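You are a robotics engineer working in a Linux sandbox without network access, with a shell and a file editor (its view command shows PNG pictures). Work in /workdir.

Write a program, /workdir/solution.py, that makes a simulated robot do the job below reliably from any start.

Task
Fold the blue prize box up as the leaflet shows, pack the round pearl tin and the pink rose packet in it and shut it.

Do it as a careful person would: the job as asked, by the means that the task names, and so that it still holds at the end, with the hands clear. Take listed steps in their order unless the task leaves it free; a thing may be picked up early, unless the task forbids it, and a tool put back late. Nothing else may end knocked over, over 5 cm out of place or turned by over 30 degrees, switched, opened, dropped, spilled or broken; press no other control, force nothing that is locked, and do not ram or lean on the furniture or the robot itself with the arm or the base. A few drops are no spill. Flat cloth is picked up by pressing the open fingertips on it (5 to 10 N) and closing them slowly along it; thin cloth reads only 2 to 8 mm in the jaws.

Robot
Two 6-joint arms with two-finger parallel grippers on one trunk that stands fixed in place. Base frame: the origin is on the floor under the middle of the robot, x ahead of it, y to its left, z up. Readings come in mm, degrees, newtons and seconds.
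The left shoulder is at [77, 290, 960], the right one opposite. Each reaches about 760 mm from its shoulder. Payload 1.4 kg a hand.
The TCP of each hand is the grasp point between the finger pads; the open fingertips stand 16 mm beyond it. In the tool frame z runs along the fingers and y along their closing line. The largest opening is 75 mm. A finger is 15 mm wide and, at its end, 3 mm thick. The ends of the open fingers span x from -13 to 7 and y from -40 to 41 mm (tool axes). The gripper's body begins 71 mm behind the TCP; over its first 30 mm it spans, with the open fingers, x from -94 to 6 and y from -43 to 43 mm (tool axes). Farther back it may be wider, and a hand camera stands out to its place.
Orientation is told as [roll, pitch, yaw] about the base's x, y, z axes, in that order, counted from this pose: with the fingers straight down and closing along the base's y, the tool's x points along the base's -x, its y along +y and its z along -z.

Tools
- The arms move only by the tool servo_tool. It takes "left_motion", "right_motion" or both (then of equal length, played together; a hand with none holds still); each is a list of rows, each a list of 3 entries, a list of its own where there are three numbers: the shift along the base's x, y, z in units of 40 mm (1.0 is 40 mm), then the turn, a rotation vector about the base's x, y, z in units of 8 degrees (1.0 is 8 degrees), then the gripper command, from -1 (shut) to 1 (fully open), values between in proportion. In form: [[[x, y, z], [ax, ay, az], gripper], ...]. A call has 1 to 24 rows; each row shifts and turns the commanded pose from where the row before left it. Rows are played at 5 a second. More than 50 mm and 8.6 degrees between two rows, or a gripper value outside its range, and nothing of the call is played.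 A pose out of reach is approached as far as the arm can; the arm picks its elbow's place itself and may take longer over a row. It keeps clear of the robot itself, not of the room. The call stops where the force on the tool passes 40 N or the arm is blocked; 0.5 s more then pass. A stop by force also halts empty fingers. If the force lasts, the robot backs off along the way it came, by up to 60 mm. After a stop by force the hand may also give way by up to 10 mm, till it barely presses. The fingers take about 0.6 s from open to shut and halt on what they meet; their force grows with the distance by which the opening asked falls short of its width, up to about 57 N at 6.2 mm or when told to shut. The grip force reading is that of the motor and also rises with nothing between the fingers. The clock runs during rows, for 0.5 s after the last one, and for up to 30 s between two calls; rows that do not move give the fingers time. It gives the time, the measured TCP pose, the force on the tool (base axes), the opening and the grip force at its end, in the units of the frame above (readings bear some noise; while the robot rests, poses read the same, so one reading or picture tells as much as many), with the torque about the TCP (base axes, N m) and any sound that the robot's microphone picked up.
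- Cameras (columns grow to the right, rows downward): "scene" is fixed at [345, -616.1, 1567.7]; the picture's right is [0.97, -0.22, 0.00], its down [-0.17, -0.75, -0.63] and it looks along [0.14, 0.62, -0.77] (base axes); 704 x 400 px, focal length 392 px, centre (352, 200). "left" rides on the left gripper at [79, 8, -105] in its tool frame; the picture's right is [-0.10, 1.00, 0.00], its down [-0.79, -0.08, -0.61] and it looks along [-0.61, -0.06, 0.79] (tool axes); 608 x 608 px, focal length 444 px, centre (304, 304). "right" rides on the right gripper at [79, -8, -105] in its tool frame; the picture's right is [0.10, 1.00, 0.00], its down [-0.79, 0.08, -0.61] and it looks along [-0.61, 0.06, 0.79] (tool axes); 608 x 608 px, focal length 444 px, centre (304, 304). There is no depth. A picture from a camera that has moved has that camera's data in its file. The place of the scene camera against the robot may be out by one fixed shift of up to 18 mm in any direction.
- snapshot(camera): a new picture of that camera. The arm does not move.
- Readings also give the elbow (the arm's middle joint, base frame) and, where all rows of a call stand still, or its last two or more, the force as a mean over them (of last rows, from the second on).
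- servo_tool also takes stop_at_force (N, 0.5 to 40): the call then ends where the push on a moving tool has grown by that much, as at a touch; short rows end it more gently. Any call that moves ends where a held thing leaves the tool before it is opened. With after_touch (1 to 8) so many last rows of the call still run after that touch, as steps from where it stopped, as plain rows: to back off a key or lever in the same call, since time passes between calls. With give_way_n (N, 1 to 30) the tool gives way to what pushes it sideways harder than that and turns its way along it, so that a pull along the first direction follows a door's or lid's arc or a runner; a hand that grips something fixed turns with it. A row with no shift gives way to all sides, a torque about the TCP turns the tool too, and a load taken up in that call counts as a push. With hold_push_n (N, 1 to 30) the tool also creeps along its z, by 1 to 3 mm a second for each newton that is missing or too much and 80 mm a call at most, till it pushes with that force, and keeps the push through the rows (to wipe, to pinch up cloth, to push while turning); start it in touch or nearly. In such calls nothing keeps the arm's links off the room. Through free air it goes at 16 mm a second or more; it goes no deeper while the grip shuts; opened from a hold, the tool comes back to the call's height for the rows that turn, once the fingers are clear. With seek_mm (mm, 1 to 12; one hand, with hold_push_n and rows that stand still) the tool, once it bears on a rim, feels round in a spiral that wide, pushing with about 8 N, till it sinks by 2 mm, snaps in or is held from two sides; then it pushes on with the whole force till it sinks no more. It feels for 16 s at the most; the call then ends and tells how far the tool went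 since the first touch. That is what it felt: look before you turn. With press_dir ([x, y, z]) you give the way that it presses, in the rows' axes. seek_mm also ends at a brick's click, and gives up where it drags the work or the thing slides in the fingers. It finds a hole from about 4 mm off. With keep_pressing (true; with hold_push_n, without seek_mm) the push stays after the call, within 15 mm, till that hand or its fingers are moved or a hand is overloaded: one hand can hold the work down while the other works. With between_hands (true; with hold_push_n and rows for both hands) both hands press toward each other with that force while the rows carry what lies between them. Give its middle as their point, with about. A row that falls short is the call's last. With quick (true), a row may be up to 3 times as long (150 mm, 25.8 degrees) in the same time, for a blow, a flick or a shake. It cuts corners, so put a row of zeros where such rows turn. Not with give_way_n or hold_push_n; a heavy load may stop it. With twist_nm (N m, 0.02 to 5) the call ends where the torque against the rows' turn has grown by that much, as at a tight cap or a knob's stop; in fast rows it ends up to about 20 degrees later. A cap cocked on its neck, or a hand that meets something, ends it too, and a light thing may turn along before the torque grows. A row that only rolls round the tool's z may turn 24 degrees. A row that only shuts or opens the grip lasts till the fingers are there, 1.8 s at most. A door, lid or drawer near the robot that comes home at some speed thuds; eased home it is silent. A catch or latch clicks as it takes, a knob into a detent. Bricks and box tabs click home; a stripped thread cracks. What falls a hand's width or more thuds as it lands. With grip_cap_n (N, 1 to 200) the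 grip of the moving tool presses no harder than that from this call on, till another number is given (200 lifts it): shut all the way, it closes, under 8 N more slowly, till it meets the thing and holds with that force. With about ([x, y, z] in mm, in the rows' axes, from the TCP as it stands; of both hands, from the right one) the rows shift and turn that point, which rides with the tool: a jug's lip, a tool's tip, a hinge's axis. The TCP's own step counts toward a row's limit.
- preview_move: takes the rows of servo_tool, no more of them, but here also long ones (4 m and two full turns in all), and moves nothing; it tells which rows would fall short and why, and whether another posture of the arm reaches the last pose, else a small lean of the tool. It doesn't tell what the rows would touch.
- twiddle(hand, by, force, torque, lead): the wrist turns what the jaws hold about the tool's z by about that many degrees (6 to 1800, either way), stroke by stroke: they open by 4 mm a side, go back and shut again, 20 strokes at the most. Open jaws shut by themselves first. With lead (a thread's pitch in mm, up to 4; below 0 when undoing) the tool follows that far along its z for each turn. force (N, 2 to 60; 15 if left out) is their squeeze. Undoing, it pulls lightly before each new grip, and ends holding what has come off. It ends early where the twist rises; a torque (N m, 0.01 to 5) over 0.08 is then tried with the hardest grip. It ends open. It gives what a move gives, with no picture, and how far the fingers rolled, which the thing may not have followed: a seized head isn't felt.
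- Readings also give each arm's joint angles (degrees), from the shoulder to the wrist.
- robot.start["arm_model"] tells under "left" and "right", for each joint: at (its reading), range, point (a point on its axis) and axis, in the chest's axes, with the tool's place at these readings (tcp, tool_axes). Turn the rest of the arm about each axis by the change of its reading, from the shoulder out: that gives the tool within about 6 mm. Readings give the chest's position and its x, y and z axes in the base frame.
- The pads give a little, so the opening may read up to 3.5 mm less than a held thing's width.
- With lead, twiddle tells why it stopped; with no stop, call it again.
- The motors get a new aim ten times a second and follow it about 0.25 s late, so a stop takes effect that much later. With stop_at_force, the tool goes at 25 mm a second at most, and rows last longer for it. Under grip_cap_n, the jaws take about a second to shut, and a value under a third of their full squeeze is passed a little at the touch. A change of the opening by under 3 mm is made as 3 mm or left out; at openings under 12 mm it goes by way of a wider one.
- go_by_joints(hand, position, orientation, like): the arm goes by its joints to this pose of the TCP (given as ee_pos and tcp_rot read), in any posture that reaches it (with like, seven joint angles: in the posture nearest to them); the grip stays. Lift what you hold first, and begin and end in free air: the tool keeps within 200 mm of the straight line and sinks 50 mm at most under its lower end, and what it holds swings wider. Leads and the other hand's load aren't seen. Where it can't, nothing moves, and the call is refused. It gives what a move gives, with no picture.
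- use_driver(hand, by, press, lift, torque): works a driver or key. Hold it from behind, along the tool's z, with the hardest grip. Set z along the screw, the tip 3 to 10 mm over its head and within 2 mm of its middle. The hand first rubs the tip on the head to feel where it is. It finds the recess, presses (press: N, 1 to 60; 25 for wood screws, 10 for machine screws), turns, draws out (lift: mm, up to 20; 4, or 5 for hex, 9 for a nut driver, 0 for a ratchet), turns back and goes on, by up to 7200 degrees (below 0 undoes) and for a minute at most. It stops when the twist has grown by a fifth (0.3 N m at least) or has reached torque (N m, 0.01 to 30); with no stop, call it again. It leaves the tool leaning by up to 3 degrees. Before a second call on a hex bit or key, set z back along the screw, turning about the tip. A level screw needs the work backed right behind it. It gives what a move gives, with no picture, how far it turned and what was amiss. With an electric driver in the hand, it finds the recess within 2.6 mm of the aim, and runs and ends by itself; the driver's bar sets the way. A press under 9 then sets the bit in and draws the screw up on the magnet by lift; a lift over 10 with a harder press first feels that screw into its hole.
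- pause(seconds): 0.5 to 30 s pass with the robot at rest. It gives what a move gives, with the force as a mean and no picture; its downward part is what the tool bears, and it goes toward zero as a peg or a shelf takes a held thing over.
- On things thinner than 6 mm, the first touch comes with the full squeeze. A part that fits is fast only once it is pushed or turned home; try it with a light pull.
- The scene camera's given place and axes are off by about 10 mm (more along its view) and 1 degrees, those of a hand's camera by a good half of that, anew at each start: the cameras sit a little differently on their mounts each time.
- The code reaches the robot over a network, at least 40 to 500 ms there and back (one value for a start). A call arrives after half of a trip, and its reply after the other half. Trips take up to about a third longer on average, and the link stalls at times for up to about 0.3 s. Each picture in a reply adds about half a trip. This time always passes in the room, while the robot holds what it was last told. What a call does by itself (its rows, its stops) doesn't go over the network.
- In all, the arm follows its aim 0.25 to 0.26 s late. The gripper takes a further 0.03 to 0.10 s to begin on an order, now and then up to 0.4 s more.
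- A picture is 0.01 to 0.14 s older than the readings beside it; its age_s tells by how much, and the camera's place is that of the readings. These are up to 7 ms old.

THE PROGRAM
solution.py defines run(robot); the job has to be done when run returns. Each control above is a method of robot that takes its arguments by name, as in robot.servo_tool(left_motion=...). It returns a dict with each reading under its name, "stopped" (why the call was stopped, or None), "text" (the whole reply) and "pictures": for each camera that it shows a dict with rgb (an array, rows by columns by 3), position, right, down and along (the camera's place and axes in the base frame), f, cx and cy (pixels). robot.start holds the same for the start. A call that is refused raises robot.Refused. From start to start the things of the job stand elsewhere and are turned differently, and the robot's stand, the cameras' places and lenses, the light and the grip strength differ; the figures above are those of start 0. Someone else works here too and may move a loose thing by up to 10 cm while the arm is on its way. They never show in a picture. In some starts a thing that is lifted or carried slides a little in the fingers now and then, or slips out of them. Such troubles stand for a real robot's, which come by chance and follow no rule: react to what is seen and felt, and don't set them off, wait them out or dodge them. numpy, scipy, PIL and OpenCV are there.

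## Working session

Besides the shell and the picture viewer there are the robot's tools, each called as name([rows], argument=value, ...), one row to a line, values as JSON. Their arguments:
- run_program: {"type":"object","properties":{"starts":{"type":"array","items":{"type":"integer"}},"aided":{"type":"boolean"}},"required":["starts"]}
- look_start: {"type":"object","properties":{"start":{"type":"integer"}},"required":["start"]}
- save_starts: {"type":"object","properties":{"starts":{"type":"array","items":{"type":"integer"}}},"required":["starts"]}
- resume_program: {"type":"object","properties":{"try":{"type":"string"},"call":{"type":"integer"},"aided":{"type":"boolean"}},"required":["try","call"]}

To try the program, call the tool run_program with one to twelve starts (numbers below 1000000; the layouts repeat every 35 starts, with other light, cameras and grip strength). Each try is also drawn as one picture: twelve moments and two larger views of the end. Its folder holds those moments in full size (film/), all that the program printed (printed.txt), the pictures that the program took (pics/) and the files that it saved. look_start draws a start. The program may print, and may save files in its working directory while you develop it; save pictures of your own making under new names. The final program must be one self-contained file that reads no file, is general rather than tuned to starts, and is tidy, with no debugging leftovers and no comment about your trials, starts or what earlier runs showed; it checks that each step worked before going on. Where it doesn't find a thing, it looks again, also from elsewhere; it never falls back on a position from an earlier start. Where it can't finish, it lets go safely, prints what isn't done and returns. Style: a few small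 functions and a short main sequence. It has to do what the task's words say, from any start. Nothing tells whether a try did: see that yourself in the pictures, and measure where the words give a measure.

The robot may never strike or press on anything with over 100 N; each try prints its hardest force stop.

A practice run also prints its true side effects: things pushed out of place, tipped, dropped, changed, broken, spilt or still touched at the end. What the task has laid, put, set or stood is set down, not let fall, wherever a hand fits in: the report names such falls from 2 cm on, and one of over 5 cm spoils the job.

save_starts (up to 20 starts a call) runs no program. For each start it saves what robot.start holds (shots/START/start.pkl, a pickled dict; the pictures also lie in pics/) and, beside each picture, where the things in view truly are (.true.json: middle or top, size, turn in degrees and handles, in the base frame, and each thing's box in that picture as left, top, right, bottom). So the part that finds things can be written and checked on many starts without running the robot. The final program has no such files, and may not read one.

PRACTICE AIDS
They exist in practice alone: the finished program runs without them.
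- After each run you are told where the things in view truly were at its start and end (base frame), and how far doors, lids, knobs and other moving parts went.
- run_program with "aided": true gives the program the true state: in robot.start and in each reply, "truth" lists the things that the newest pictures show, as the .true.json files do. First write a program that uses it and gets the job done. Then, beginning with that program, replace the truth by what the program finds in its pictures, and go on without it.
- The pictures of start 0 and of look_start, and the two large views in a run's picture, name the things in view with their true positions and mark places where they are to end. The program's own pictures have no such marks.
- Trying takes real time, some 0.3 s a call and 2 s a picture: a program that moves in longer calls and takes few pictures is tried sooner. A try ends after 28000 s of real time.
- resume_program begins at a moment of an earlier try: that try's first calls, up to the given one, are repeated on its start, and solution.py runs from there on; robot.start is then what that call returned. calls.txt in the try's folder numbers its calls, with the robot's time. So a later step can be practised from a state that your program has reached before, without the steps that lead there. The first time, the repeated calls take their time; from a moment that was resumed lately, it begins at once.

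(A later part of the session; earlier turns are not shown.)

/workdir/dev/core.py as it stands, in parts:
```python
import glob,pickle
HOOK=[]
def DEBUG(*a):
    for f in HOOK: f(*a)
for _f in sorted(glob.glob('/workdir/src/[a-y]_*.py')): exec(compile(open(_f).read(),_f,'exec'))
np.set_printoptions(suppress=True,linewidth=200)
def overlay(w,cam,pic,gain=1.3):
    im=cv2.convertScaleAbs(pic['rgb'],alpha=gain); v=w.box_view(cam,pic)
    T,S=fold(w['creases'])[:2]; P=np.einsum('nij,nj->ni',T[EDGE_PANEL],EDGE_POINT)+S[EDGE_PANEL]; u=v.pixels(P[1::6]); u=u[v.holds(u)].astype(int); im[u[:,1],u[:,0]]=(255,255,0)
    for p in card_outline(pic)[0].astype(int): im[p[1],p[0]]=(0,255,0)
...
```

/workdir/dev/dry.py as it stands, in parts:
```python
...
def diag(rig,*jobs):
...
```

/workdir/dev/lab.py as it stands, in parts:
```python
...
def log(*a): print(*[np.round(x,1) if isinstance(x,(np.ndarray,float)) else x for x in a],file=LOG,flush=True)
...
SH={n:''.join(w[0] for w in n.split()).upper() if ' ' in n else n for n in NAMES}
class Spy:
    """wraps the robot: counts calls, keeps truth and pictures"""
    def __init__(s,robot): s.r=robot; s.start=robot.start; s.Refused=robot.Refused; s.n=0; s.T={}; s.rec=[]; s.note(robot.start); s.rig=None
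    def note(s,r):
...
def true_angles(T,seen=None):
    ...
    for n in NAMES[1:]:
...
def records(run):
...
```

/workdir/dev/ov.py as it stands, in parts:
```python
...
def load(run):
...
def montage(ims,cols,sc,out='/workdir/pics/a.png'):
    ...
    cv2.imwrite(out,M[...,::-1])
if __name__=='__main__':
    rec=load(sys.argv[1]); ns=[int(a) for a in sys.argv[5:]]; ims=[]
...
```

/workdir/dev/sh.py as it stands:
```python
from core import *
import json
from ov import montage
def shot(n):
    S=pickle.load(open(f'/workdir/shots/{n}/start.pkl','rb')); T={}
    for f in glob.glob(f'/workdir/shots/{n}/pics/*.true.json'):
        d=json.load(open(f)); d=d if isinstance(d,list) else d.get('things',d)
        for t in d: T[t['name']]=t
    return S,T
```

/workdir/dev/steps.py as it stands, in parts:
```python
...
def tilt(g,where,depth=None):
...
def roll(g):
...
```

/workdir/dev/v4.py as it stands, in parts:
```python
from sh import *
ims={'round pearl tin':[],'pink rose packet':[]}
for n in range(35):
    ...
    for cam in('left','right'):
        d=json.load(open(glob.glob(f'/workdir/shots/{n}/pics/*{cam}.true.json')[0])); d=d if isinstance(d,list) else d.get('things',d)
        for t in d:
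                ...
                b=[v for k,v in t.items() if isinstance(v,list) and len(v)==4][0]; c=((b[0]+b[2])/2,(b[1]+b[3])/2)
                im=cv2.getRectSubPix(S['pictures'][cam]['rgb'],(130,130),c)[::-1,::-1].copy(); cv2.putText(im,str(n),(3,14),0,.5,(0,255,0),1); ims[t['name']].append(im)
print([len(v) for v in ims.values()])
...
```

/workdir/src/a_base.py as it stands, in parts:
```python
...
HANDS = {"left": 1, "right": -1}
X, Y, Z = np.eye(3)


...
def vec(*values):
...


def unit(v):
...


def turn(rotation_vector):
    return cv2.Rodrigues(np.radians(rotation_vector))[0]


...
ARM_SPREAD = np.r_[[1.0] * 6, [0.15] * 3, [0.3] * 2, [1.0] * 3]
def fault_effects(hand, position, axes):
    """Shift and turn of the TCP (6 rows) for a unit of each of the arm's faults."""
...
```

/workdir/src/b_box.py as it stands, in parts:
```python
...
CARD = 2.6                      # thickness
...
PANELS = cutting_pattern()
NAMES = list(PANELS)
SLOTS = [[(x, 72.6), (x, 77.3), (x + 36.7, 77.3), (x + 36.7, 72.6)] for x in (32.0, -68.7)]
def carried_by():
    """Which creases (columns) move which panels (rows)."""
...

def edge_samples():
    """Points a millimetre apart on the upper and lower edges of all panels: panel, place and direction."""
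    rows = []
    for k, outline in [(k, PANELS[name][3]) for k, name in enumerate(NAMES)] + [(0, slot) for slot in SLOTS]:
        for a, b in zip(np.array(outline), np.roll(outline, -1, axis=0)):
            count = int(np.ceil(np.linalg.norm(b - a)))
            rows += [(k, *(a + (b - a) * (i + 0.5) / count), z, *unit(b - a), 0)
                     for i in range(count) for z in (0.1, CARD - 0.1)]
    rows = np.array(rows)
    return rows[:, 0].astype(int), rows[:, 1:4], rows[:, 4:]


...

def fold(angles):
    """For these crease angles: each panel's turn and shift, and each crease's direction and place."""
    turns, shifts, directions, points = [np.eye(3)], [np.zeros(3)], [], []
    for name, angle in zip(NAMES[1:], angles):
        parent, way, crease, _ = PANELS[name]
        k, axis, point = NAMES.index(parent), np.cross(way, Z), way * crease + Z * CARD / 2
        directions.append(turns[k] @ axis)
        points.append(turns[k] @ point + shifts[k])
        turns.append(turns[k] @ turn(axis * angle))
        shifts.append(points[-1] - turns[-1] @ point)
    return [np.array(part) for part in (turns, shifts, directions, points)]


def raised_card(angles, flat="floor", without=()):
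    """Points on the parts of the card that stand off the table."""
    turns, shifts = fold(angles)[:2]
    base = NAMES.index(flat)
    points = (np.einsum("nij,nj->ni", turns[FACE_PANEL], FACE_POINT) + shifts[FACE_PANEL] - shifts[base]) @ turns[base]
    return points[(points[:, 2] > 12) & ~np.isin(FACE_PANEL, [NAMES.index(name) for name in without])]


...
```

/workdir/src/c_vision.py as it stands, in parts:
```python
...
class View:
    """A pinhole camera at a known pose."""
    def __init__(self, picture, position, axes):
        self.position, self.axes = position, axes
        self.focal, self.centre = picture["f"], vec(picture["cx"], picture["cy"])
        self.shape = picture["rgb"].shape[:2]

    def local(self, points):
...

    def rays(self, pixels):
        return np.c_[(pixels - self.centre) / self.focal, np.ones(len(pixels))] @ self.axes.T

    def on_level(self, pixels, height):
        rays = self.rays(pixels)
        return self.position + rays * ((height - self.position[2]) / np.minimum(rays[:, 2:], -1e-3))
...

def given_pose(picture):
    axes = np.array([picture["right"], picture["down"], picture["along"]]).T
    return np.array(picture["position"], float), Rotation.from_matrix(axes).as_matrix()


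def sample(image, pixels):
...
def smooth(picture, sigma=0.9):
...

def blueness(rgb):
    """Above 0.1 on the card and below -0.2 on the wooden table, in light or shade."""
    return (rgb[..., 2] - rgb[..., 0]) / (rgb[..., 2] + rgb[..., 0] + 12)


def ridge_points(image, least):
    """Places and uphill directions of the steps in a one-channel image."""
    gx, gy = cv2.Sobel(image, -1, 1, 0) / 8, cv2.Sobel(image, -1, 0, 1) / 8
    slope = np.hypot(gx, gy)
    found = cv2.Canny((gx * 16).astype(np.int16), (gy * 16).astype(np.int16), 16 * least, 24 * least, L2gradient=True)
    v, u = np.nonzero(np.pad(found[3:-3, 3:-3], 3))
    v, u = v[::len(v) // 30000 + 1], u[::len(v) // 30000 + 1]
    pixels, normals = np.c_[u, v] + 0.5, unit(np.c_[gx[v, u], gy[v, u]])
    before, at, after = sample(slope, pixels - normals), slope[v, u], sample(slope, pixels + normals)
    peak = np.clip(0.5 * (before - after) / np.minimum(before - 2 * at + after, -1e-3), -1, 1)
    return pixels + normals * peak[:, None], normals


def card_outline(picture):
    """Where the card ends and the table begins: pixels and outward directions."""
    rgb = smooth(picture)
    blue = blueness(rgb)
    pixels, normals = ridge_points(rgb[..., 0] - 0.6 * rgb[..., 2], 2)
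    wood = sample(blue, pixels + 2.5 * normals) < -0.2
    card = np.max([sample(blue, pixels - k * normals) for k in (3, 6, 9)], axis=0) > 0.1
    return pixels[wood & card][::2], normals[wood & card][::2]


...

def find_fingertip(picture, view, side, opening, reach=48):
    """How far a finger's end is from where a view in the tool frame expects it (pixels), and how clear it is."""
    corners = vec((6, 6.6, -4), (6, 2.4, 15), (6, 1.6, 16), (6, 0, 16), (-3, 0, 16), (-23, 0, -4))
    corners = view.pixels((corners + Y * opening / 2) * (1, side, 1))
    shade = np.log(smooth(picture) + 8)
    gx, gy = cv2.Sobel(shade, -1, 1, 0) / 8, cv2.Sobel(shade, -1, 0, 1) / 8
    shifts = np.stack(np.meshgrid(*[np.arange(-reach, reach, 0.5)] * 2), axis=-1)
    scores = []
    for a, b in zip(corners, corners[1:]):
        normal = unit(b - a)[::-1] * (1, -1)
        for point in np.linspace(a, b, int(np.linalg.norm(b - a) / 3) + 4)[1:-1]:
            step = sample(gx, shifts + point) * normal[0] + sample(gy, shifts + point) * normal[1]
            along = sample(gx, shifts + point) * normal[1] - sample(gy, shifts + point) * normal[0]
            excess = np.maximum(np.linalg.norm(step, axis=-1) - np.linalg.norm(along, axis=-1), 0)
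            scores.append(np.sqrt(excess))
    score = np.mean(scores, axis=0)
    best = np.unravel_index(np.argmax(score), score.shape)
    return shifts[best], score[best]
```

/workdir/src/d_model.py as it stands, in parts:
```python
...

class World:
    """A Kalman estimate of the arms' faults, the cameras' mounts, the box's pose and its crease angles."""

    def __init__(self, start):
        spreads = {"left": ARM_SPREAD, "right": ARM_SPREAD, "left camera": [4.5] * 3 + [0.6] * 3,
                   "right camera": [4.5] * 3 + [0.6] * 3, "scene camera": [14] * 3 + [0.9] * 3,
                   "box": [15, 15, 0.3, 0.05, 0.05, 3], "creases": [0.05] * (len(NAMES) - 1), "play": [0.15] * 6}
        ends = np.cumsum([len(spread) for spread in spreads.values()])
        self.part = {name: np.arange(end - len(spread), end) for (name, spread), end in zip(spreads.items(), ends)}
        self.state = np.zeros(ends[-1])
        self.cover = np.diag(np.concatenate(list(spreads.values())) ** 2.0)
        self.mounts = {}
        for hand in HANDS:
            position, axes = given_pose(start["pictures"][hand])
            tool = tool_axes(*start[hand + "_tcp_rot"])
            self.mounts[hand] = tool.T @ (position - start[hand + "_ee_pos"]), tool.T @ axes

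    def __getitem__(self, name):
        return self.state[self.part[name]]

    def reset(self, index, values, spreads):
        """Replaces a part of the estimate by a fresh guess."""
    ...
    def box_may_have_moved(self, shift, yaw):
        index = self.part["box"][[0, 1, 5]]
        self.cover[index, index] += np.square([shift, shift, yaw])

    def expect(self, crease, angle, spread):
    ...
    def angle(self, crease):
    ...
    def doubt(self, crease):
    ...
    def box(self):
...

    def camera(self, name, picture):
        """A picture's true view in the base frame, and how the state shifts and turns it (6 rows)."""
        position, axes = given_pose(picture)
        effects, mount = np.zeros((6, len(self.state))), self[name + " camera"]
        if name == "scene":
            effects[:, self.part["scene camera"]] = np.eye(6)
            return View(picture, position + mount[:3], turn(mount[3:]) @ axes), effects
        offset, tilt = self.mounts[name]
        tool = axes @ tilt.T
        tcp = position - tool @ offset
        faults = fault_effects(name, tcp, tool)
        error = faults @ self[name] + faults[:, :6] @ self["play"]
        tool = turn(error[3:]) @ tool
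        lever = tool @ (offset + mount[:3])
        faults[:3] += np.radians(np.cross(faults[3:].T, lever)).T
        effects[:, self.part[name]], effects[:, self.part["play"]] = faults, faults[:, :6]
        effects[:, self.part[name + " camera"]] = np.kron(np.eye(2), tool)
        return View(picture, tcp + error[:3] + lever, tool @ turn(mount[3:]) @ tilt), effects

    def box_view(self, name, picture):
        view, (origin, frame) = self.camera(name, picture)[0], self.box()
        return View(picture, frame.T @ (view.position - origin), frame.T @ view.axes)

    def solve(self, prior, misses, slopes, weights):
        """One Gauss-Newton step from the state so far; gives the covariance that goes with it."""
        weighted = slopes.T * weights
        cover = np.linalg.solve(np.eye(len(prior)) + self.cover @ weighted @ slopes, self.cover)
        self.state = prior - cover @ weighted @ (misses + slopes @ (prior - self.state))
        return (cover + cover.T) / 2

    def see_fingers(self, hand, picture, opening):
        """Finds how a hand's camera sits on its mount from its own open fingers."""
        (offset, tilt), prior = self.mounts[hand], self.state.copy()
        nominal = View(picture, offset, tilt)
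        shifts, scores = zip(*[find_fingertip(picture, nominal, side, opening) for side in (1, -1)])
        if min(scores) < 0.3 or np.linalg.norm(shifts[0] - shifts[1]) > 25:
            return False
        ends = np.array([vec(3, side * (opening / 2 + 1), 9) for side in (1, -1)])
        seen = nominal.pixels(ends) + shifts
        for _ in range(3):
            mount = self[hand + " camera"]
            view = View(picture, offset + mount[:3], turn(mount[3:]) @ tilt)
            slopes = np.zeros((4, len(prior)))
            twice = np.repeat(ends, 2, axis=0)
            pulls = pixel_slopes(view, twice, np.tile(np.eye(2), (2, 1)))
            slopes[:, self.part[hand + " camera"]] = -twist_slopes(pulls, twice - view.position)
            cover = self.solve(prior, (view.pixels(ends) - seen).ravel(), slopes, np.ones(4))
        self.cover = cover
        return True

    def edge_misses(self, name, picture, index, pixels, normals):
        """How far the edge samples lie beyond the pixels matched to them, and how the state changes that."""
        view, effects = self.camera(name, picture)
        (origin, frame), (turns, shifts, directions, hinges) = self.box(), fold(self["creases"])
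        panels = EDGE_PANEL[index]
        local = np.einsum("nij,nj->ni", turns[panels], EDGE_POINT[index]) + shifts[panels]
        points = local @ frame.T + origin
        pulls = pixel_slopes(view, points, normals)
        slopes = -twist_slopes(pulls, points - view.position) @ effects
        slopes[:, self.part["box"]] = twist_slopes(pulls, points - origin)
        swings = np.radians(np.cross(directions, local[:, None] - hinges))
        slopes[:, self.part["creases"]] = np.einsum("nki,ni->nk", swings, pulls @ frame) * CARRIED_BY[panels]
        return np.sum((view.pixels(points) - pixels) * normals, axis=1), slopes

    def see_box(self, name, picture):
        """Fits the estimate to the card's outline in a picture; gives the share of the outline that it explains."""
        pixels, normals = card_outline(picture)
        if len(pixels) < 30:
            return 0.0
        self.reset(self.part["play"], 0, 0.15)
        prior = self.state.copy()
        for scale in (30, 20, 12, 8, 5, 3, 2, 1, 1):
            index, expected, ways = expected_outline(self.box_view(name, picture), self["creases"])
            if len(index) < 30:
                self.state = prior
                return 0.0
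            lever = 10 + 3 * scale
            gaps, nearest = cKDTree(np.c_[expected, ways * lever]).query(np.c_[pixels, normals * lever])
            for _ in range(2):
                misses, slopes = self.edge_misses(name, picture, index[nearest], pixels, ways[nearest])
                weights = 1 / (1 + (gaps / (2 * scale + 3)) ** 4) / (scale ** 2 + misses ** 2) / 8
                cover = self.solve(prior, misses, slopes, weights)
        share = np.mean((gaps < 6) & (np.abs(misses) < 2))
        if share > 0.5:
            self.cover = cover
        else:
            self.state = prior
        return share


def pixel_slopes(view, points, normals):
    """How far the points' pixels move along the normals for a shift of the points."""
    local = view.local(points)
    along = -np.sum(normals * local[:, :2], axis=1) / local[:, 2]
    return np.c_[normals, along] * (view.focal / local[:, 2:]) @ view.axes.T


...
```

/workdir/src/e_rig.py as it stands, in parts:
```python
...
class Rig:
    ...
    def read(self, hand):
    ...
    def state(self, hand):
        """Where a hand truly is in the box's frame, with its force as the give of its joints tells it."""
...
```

View /workdir/pics/a.png

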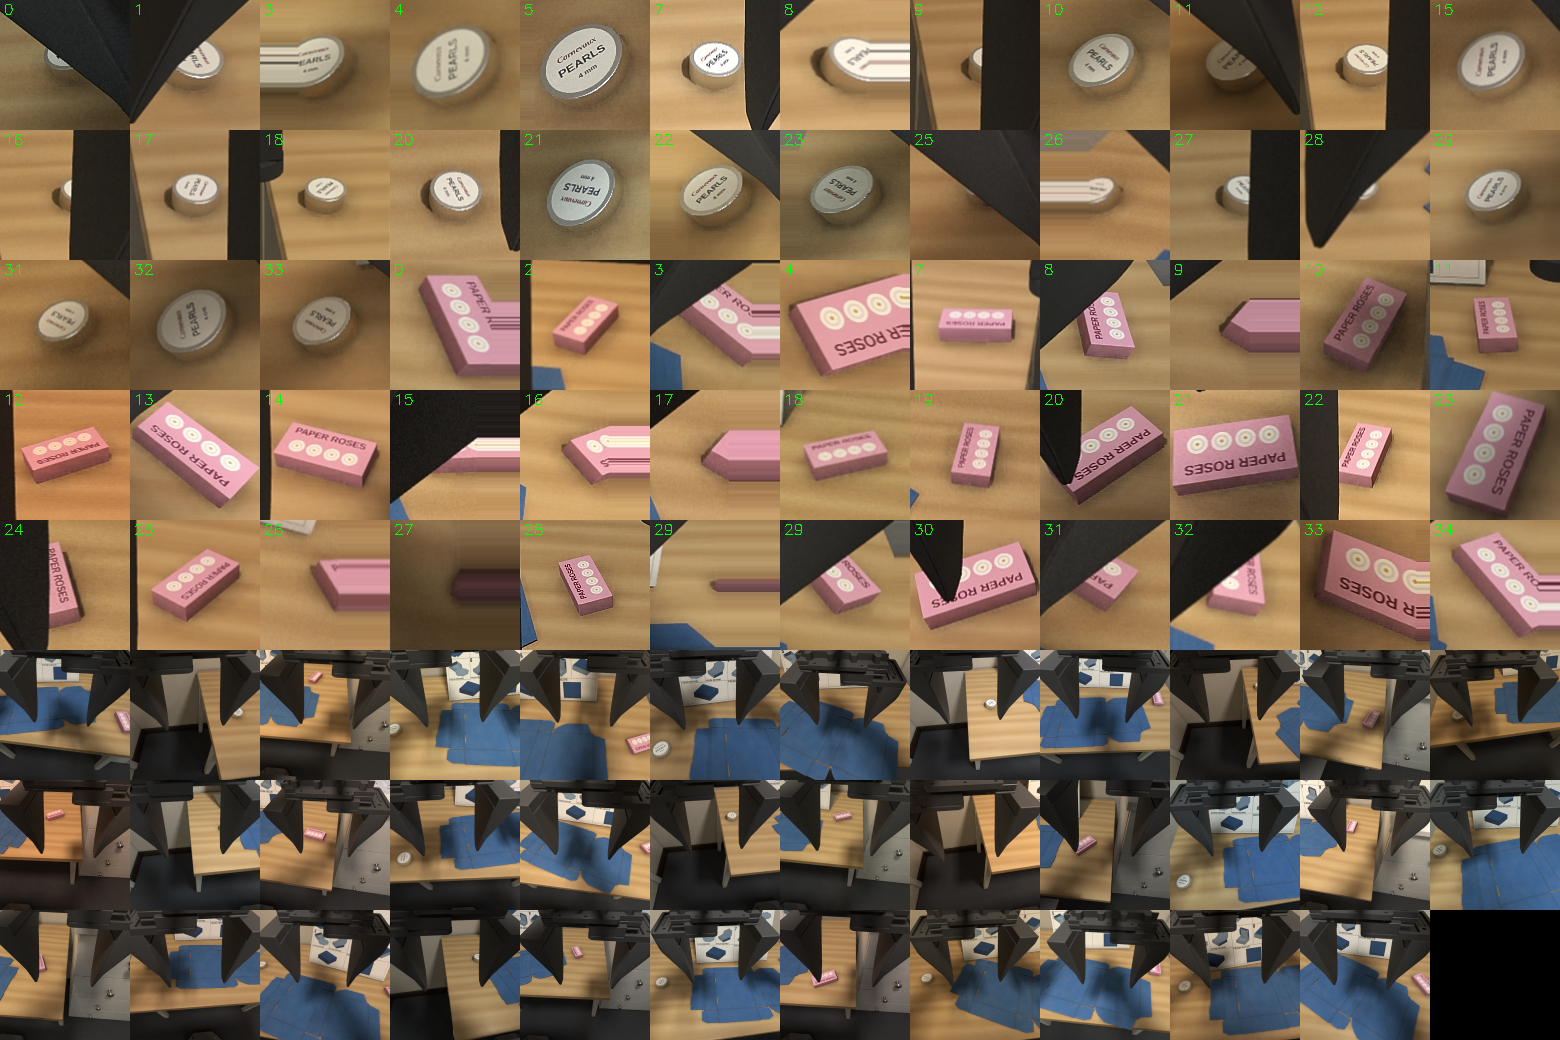

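```bash
cd /workdir/dev; cat > v5.py <<'E'
from sh import *
import matplotlib
E
cat > v5.py <<'E'
from sh import *
im=np.zeros((700,700,3),'u1'); P=[]
def put(c,col):
    for u,v in c: cv2.circle(im,(int(450+u*300),int(550-v*300)),0,col)
W=[]
for n in range(35):
    S,T=shot(n); P.append(S['left_ee_pos']+S['right_ee_pos'])
    for cam in('left','right'):
        rgb=smooth(S['pictures'][cam],1.2); L=np.log(rgb+4); ch=L[...,[0,2]]-L[...,1:2]; b=blueness(rgb); w=(b<-.2)&(rgb[...,0]>90); wm=np.median(ch[w],0); W.append(wm); ch=ch-wm
        ok=rgb.max(-1)>55; put(ch[ok][::600],(110,110,110))
        d=json.load(open(glob.glob(f'/workdir/shots/{n}/pics/*{cam}.true.json')[0])); d=d if isinstance(d,list) else d.get('things',d)
        for t in d:
            if t['name'] in('round pearl tin','pink rose packet') and 'box' in t:
                x0,y0,x1,y1=t['box']; dx,dy=(x1-x0)//4,(y1-y0)//4; s=np.s_[y0+dy:y1-dy,x0+dx:x1-dx]; c=ch[s][ok[s]]; put(c[::len(c)//150+1],(0,255,0) if 'tin' in t['name'] else (255,80,200))
for k in range(-6,7): cv2.line(im,(450+k*75,0),(450+k*75,700),(40,40,90)); cv2.line(im,(0,550-k*75),(700,550-k*75),(40,40,90))
montage([im],1,1); print(np.min(P,0),np.max(P,0)); print(np.percentile(W,[0,50,100],axis=0))
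E
python3 v5.py
```

```text
[ 230.6   12.3  959.7  200.7 -554.8  959.4] [ 324.7  497.  1014.5  358.   -56.1 1028.4]
[[ 0.12917757 -0.5170126 ]
 [ 0.22903395 -0.40134192]
 [ 0.36496639 -0.32013202]]
```

View /workdir/pics/a.png

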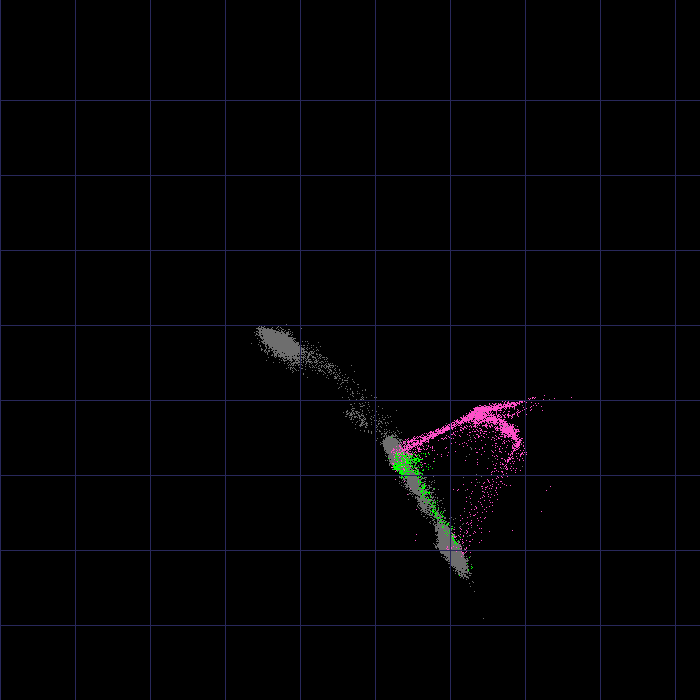

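```bash
cd /workdir; mkdir -p old1; cp -r src dev/*.py old1/; python3 - <<'E'
s=open('src/b_box.py').read()
a=s.index('def edge_samples'); b=s.index('def fold(')
s=s[:a]+'''def pattern_map():
    """The flat card as a picture of panel numbers, a pixel a millimetre; -1 beside it."""
    picture = np.full((2 * PATTERN_REACH, 2 * PATTERN_REACH), -1, np.int32)
    for k, outline in [(k, PANELS[name][3]) for k, name in enumerate(NAMES)] + [(-1, slot) for slot in SLOTS]:
        cv2.fillPoly(picture, [np.round(np.add(outline, PATTERN_REACH)).astype(np.int32)], k)
    return picture


def panel_at(spots):
    cells = np.clip(np.round(spots[..., :2]) + PATTERN_REACH, 0, 2 * PATTERN_REACH - 1).astype(int)
    return PATTERN[cells[..., 1], cells[..., 0]]


def edge_samples():
    """Points on the upper and lower edges of all panels: panel, place and the step to the next one."""
    rows = []
    for k, outline in [(k, PANELS[name][3]) for k, name in enumerate(NAMES)] + [(0, slot) for slot in SLOTS]:
        for a, b in zip(np.array(outline), np.roll(outline, -1, axis=0)):
            count = int(np.ceil(np.linalg.norm(b - a) / 2))
            rows += [(k, *(a + (b - a) * (i + 0.5) / count), z, *(b - a) / count, 0)
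                     for i in range(count) for z in (0.1, CARD - 0.1)]
    rows = np.array(rows)
    return rows[:, 0].astype(int), rows[:, 1:4], rows[:, 4:]


def face_samples():
    """Points spread over the faces and edges of all panels: panel and place."""
    spots = grid(np.arange(-144, 145, 12), np.arange(-318, 186, 12), [CARD])
    panels = panel_at(spots)
    return np.r_[panels[panels >= 0], EDGE_PANEL[::13]], np.r_[spots[panels >= 0], EDGE_POINT[::13]]


CARRIED_BY = carried_by()
PATTERN_REACH = 330
PATTERN = pattern_map()
EDGE_PANEL, EDGE_POINT, EDGE_STEP = edge_samples()
EDGE_IS_CUT = panel_at(EDGE_POINT + 1.5 * unit(np.cross(EDGE_STEP, Z))) < 0
FACE_PANEL, FACE_POINT = face_samples()


'''+s[b:]
s=s.replace('''def raised_card(angles, flat="floor", without=()):
    """Points on the parts of the card that stand off the table."""
    turns, shifts = fold(angles)[:2]
    base = NAMES.index(flat)
    points = (np.einsum("nij,nj->ni", turns[FACE_PANEL], FACE_POINT) + shifts[FACE_PANEL] - shifts[base]) @ turns[base]
    return''','''def card_points(angles, flat="floor"):
    """Points all over the folded card, while the panel named flat lies on the table."""
    turns, shifts = fold(angles)[:2]
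    base = NAMES.index(flat)
    return (np.einsum("nij,nj->ni", turns[FACE_PANEL], FACE_POINT) + shifts[FACE_PANEL] - shifts[base]) @ turns[base]


def raised_card(angles, flat="floor", without=()):
    """Points on the parts of the card that stand off the table."""
    points = card_points(angles, flat)
    return''')
open('src/b_box.py','w').write(s)
s=open('src/a_base.py').read()
s=s.replace('''def turn(rotation_vector):''','''def grid(*ranges):
    return np.stack(np.meshgrid(*ranges, indexing="ij"), axis=-1).reshape(-1, len(ranges)).astype(float)


def turn(rotation_vector):''').replace('X, Y, Z = np.eye(3)','X, Y, Z = np.eye(3)\nTABLE = 750.0       # height of its top')
open('src/a_base.py','w').write(s)

s=open('src/c_vision.py').read()
a=s.index('    def rays(self'); b=s.index('def given_pose')
s=s[:a]+'''    def rays(self, pixels):
        return unit(np.c_[(pixels - self.centre) / self.focal, np.ones(len(pixels))] @ self.axes.T)


'''+s[b:]
s=s.replace('''        self.shape = picture["rgb"].shape[:2]\n''','')
a=s.index('def blueness'); b=s.index('def ridge_points')
s=s[:a]+'''def tint_of(rgb):
    """Red and blue against green, which is much the same in light and shade."""
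    logs = np.log(rgb + 4)
    return logs[..., ::2] - logs[..., 1:2]


def wood_tint(picture):
    """The tint that a camera gives the table, from a picture that shows much of it."""
    rgb = smooth(picture).reshape(-1, 3)
    tints = tint_of(rgb[rgb[:, 0] > np.median(rgb[:, 0])])
    warmth = tints[:, 0] - tints[:, 1]
    return np.median(tints[warmth > np.percentile(warmth, 95) - 0.22], axis=0)


'''+s[b:]
a=s.index('def card_outline'); b=s.index('def find_fingertip')
s=s[:a]+'''def gripper_mask(picture, view, opening):
    """The pixels that a hand hides from its own camera, whose view is given in the tool frame."""
    finger = vec((6, 0, 16), (-3, 0, 16), (6, 3, 16), (6, 0, -71), (6, 26, -71), (-85, 0, -71), (-85, 26, -71))
    parts = [(finger + Y * opening / 2) * (1, side, 1) for side in (1, -1)] + [grid((-94, 6), (-200, 200), (-71, -110))]
    mask = np.zeros(picture["rgb"].shape[:2], np.uint8)
    for corners in parts:
        cv2.fillConvexPoly(mask, cv2.convexHull(view.pixels(corners).astype(np.int32)), 1)
    return np.pad(cv2.dilate(mask, np.ones((17, 17), np.uint8))[4:-4, 4:-4], 4, constant_values=1) > 0


WOOD, BLUE, PINK, PALE, HIDDEN = range(5)
TINTS = np.float32([(0, 0), (-0.57, 0.68), (0.12, 0.45), (-0.16, 0.3)])     # as against that of the wood


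class Shot:
    """A hand camera's picture, with the kind of surface at each pixel and the places where blue card ends."""

    def __init__(self, hand, picture, wood, hidden):
        self.hand, self.picture = hand, picture
        rgb = smooth(picture)
        unlike = np.linalg.norm((tint_of(rgb) - wood)[:, :, None] - TINTS, axis=-1)
        self.kinds = np.where(hidden, HIDDEN, np.argmin(unlike * (1.5, 1, 1, 1), axis=-1)).astype(np.uint8)
        pixels, normals = ridge_points(rgb[..., 0] - 0.6 * rgb[..., 2], 1.5)
        inside = np.min([sample(unlike[..., BLUE], pixels - k * normals) for k in (2.5, 5, 8)], axis=0)
        outside = np.max([sample(unlike[..., BLUE], pixels + k * normals) for k in (1, 2.5)], axis=0)
        keep = (inside < 0.25) & (outside > np.maximum(inside + 0.15, 0.25))
        self.edges, self.normals = pixels[keep], normals[keep]

    def kind_at(self, pixels):
        cells = np.clip(pixels, 0, np.subtract(self.kinds.shape[::-1], 1)).astype(int)
        return self.kinds[cells[..., 1], cells[..., 0]]

    def nearest_edges(self, pixels, normals, lever):
        """For each expected bit of edge, the nearest seen one that faces the same way, and how far off it is."""
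        seen = np.r_[np.c_[self.edges, self.normals * lever], [[1e4] * 4]]
        gaps, nearest = cKDTree(seen).query(np.c_[pixels, normals * lever])
        return seen[nearest, :2], gaps


def card_depths(eye, rays, turns, shifts):
    """How far each ray goes till it meets the folded card."""
    depths = np.full(len(rays), np.inf)
    for k, (frame, shift) in enumerate(zip(turns, shifts)):
        start, ways = (eye - shift) @ frame, rays @ frame
        for height in (0, CARD):
            lengths = (height - start[2]) / (ways[:, 2] + 1e-12)
            hit = (lengths > 0) & (panel_at(start + lengths[:, None] * ways) == k)
            depths[hit] = np.minimum(depths, lengths)[hit]
    return depths


def expected_edges(shot, view, angles):
    """The edge samples at which blue should end in a view, against the background or against a raw cut edge:
    indices, pixels, outward directions and lengths."""
    turns, shifts = fold(angles)[:2]
    frames = turns[EDGE_PANEL]
    points = np.einsum("nij,nj->ni", frames, EDGE_POINT) + shifts[EDGE_PANEL]
    steps = np.einsum("nij,nj->ni", frames, EDGE_STEP)
    cut, face = unit(np.cross(steps, frames[:, :, 2])), frames[:, :, 2] * np.sign(EDGE_POINT[:, 2:] - 1)
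    sight, pixels = view.position - points, view.pixels(points)
    cut_shows, face_shows = np.sum(sight * cut, axis=1) > 0, np.sum(sight * face, axis=1) > 0
    along = view.pixels(points + steps) - pixels
    normals = unit(along)[:, ::-1] * (1, -1)
    widths = np.sum((view.pixels(points - CARD * face) - pixels) * normals, axis=1)
    outward = np.sign(np.sum((view.pixels(points + cut + face) - pixels) * normals, axis=1))
    outward = np.where(cut_shows & face_shows, np.sign(widths), outward)
    index = np.flatnonzero((cut_shows | face_shows) & (shot.kind_at(pixels) != HIDDEN))
    beyond = pixels[index] + (2.5 * outward[:, None] * normals)[index]
    depths = card_depths(view.position, view.rays(beyond), turns, shifts)
    outline = np.isinf(depths) & (cut_shows != face_shows)[index]
    raw = (EDGE_IS_CUT & cut_shows & (np.abs(widths) > 1.3))[index] & np.isfinite(depths)
    raw &= (depths > np.linalg.norm(sight[index], axis=1) - 4) & (points[index, 2] > 12)
    normals = normals[index] * np.where(outline, outward[index], np.sign(widths[index]))[:, None]
    index = index[outline | raw]
    return index, pixels[index], normals[outline | raw], np.linalg.norm(along[index], axis=1)


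'''+s[b:]
open('src/c_vision.py','w').write(s)

s=open('src/d_model.py').read()
a=s.index('    def __init__'); b=s.index('    def __getitem__')
s=s[:a]+'''    def __init__(self):
        spreads = {"box": [15, 15, 0.3, 0.05, 0.05, 3], "creases": [0.05] * (len(NAMES) - 1)}
        for hand in HANDS:
            spreads.update({hand: ARM_SPREAD, hand + " camera": [4.5] * 3 + [0.6] * 3, hand + " play": [PLAY] * 6})
        ends = np.cumsum([len(spread) for spread in spreads.values()])
        self.part = {name: np.arange(end - len(spread), end) for (name, spread), end in zip(spreads.items(), ends)}
        self.state = np.zeros(ends[-1])
        self.state[2] = TABLE
        self.cover = np.diag(np.concatenate(list(spreads.values())) ** 2.0)
        self.mounts = {}

'''+s[b:]
s=s.replace('class World:','PLAY = 0.15         # how far the joints stray from their usual faults in any one picture\nBOX_POSE = [0, 1, 5]\n\n\nclass World:')
s=s.replace('''        index = self.part["box"][[0, 1, 5]]
        self.cover[index, index] +=''','''        self.cover[BOX_POSE, BOX_POSE] +=''')
a=s.index('    def camera(self'); b=s.index('    def solve(')
s=s[:a]+'''    def camera(self, shot):
        """A shot's true view in the base frame, and how the state shifts and turns it (6 rows)."""
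        hand, (position, axes) = shot.hand, given_pose(shot.picture)
        (offset, tilt), mount = self.mounts[hand], self[hand + " camera"]
        tool = axes @ tilt.T
        tcp = position - tool @ offset
        faults, effects = fault_effects(hand, tcp, tool), np.zeros((6, len(self.state)))
        error = faults @ self[hand] + faults[:, :6] @ self[hand + " play"]
        tool = turn(error[3:]) @ tool
        lever = tool @ (offset + mount[:3])
        faults[:3] += np.radians(np.cross(faults[3:].T, lever)).T
        effects[:, self.part[hand]], effects[:, self.part[hand + " play"]] = faults, faults[:, :6]
        effects[:, self.part[hand + " camera"]] = np.kron(np.eye(2), tool)
        return View(shot.picture, tcp + error[:3] + lever, tool @ turn(mount[3:]) @ tilt), effects

    def box_view(self, shot):
        view, (origin, frame) = self.camera(shot)[0], self.box()
        return View(shot.picture, frame.T @ (view.position - origin), frame.T @ view.axes)

    def tool_view(self, hand, picture):
        (offset, tilt), mount = self.mounts[hand], self[hand + " camera"]
        return View(picture, offset + mount[:3], turn(mount[3:]) @ tilt)

'''+s[b:]
s=s.replace('''            mount = self[hand + " camera"]
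            view = View(picture, offset + mount[:3], turn(mount[3:]) @ tilt)
''','''            view = self.tool_view(hand, picture)
''')
s=s.replace('def edge_misses(self, name, picture,','def edge_misses(self, shot,').replace('self.camera(name, picture)','self.camera(shot)')
a=s.index('    def see_box('); b=s.index('def pixel_slopes')
s=s[:a]+'''    def matches(self, shot, scale):
        """The edges expected in a shot: misses, slopes, weights, panels, lengths and whether they are seen."""
        index, pixels, normals, lengths = expected_edges(shot, self.box_view(shot), self["creases"])
        seen, gaps = shot.nearest_edges(pixels, normals, 5 + 3 * scale)
        misses, slopes = self.edge_misses(shot, index, seen, normals)
        weights = lengths / 16 / (1 + (gaps / (2 * scale + 1.5)) ** 4) / (scale ** 2 + misses ** 2)
        return misses, slopes, weights, EDGE_PANEL[index], lengths, gaps < 3

    def fit(self, shots, scales=(20, 12, 8, 5, 3, 2, 1, 1)):
        """Fits the estimate to the card's edges in one shot from each hand, or from one of them.
        Gives for each panel the length of edge that is expected and the length that is seen."""
        for shot in shots:
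            self.reset(self.part[shot.hand + " play"], 0, PLAY)
        prior = self.state.copy()
        for scale in scales:
            *terms, panels, lengths, seen = map(np.concatenate, zip(*[self.matches(shot, scale) for shot in shots]))
            cover = self.solve(prior, *terms)
        self.cover = cover
        return np.bincount(panels, lengths, len(NAMES)), np.bincount(panels, lengths * seen, len(NAMES))

    def search(self, shots, points, rewards, places, yaws):
        """The pose (x, y, yaw) at which the surfaces seen at a thing's points earn the most, and their mean reward."""
        views, scores = [self.camera(shot)[0] for shot in shots], []
        for yaw in yaws:
            spots = np.c_[places, [TABLE] * len(places)][:, None] + points @ turn(Z * yaw).T
            scores.append(sum(rewards[range(len(points)), shot.kind_at(view.pixels(spots))].mean(axis=1)
                              for shot, view in zip(shots, views)))
        k, place = np.unravel_index(np.argmax(scores), np.shape(scores))
        return vec(*places[place], yaws[k]), np.max(scores)

    def search_box(self, shots, reach, yaws):
        """Puts the box where its shape covers the most blue and the least table."""
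        points = card_points(self["creases"])[::7]
        rewards = np.tile(vec(-1, 1, -0.3, -0.3, 0), (len(points), 1))
        pose = self.state[BOX_POSE]
        for steps, turns in ((np.arange(-reach, reach + 1, 16), yaws), (np.arange(-16, 17, 4), np.arange(-8, 9, 2))):
            pose = self.search(shots, points, rewards, pose[:2] + grid(steps, steps), pose[2] + turns)[0]
        self.reset(BOX_POSE, pose, (15, 15, 4))


'''+s[b:]
open('src/d_model.py','w').write(s)
E
cat > dev/core.py <<'E'
import glob,pickle,copy,time
HOOK=[]
def DEBUG(*a):
    for f in HOOK: f(*a)
for _f in sorted(glob.glob('/workdir/src/[a-y]_*.py')): exec(compile(open(_f).read(),_f,'exec'))
np.set_printoptions(suppress=True,linewidth=200)
def overlay(w,shot,gain=1.3):
    im=cv2.convertScaleAbs(shot.picture['rgb'],alpha=gain); v=w.box_view(shot); im[shot.kinds==HIDDEN]//=2; im[shot.kinds==HIDDEN,0]+=50
    for p in shot.edges.astype(int): im[p[1],p[0]]=(0,255,0)
    i,u,n,l=expected_edges(shot,v,w['creases']); gaps=shot.nearest_edges(u,n,8)[1] if len(u) else []
    for p,g in zip(u.astype(int),gaps): cv2.circle(im,tuple(map(int,p)),1,(255,255,0) if g<3 else (255,0,0),-1)
    return im[::-1,::-1].copy()
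E
cat > dev/v6.py <<'E'
from lab import *
from ov import montage
def neww(r):
    w=World(); o=r['world']; w.mounts=o['mounts']; K=['box','creases','left','right','left camera','right camera']
    i=np.concatenate([w.part[k] for k in K]); j=np.concatenate([o['part'][k] for k in K]); w.state[i]=o['state'][j]; w.cover[np.ix_(i,i)]=o['cover'][np.ix_(j,j)]; return w
def mk(w,r): p=r['pic']; return Shot(r['cam'],p,wood_tint(p),gripper_mask(p,w.tool_view(r['cam'],p),75))
def pair(run,n):
    R=[r for r in records(run) if r['n'] in(n,n+1)]; w=neww(R[1]); return w,[mk(w,r) for r in R],true_angles(R[1]['truth'])
if __name__=='__main__':
    ims=[]
    for run,n in(('035',144),('047',252),('059',288)):
        t=time.time(); w,S,A=pair(run,n); t1=time.time()
        for k,v in A.items(): w.expect(k,v,4 if v>3 else .05)
        e,s=w.fit(S); print(round(t1-t,1),round(time.time()-t1,2),(s.sum()/e.sum()).round(2),' '.join(f'{SH[k]}:{w.angle(k)-v:.1f}±{w.doubt(k):.1f}({s[NAMES.index(k)]:.0f}/{e[NAMES.index(k)]:.0f})' for k,v in A.items() if v>3))
        ims+=[overlay(w,s)[:440] for s in S]
    montage(ims,2,1.1)
E
cd dev; python3 v6.py
```

```text
0.2 0.17 0.97 FS:1.1±0.5(298/309) FFE:1.0±0.8(306/330) FBE:-0.0±0.8(225/227) NS:0.0±4.0(0/0) NFE:0.0±4.0(0/0) NBE:0.0±4.0(0/0)
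0.2 0.18 0.86 front:-2.1±1.4(251/256) rim:-0.4±4.0(2/8) inner:0.1±4.0(7/7) back:0.2±0.2(20/20) FS:1.3±0.8(246/252) FFE:0.0±4.0(0/0) FBE:0.6±1.2(226/232) FW:0.7±0.9(331/332) NS:0.2±3.2(0/0) NFE:-0.3±2.5(37/159) NBE:0.0±4.0(0/0) NW:0.7±3.4(19/22)
0.2 0.16 0.76 front:-1.7±1.5(256/267) rim:-0.1±4.0(4/8) inner:0.0±4.0(0/0) back:0.2±1.6(105/154) lid:-0.5±2.4(41/82) flap:0.0±4.0(0/0) FS:1.7±1.2(138/140) FFE:0.0±4.0(0/0) FBE:-2.0±1.7(107/113) FW:0.2±2.4(87/130) NS:0.3±3.2(0/0) NFE:-0.4±2.5(38/176) NBE:0.0±4.0(0/0) NW:0.0±4.0(0/0)
```

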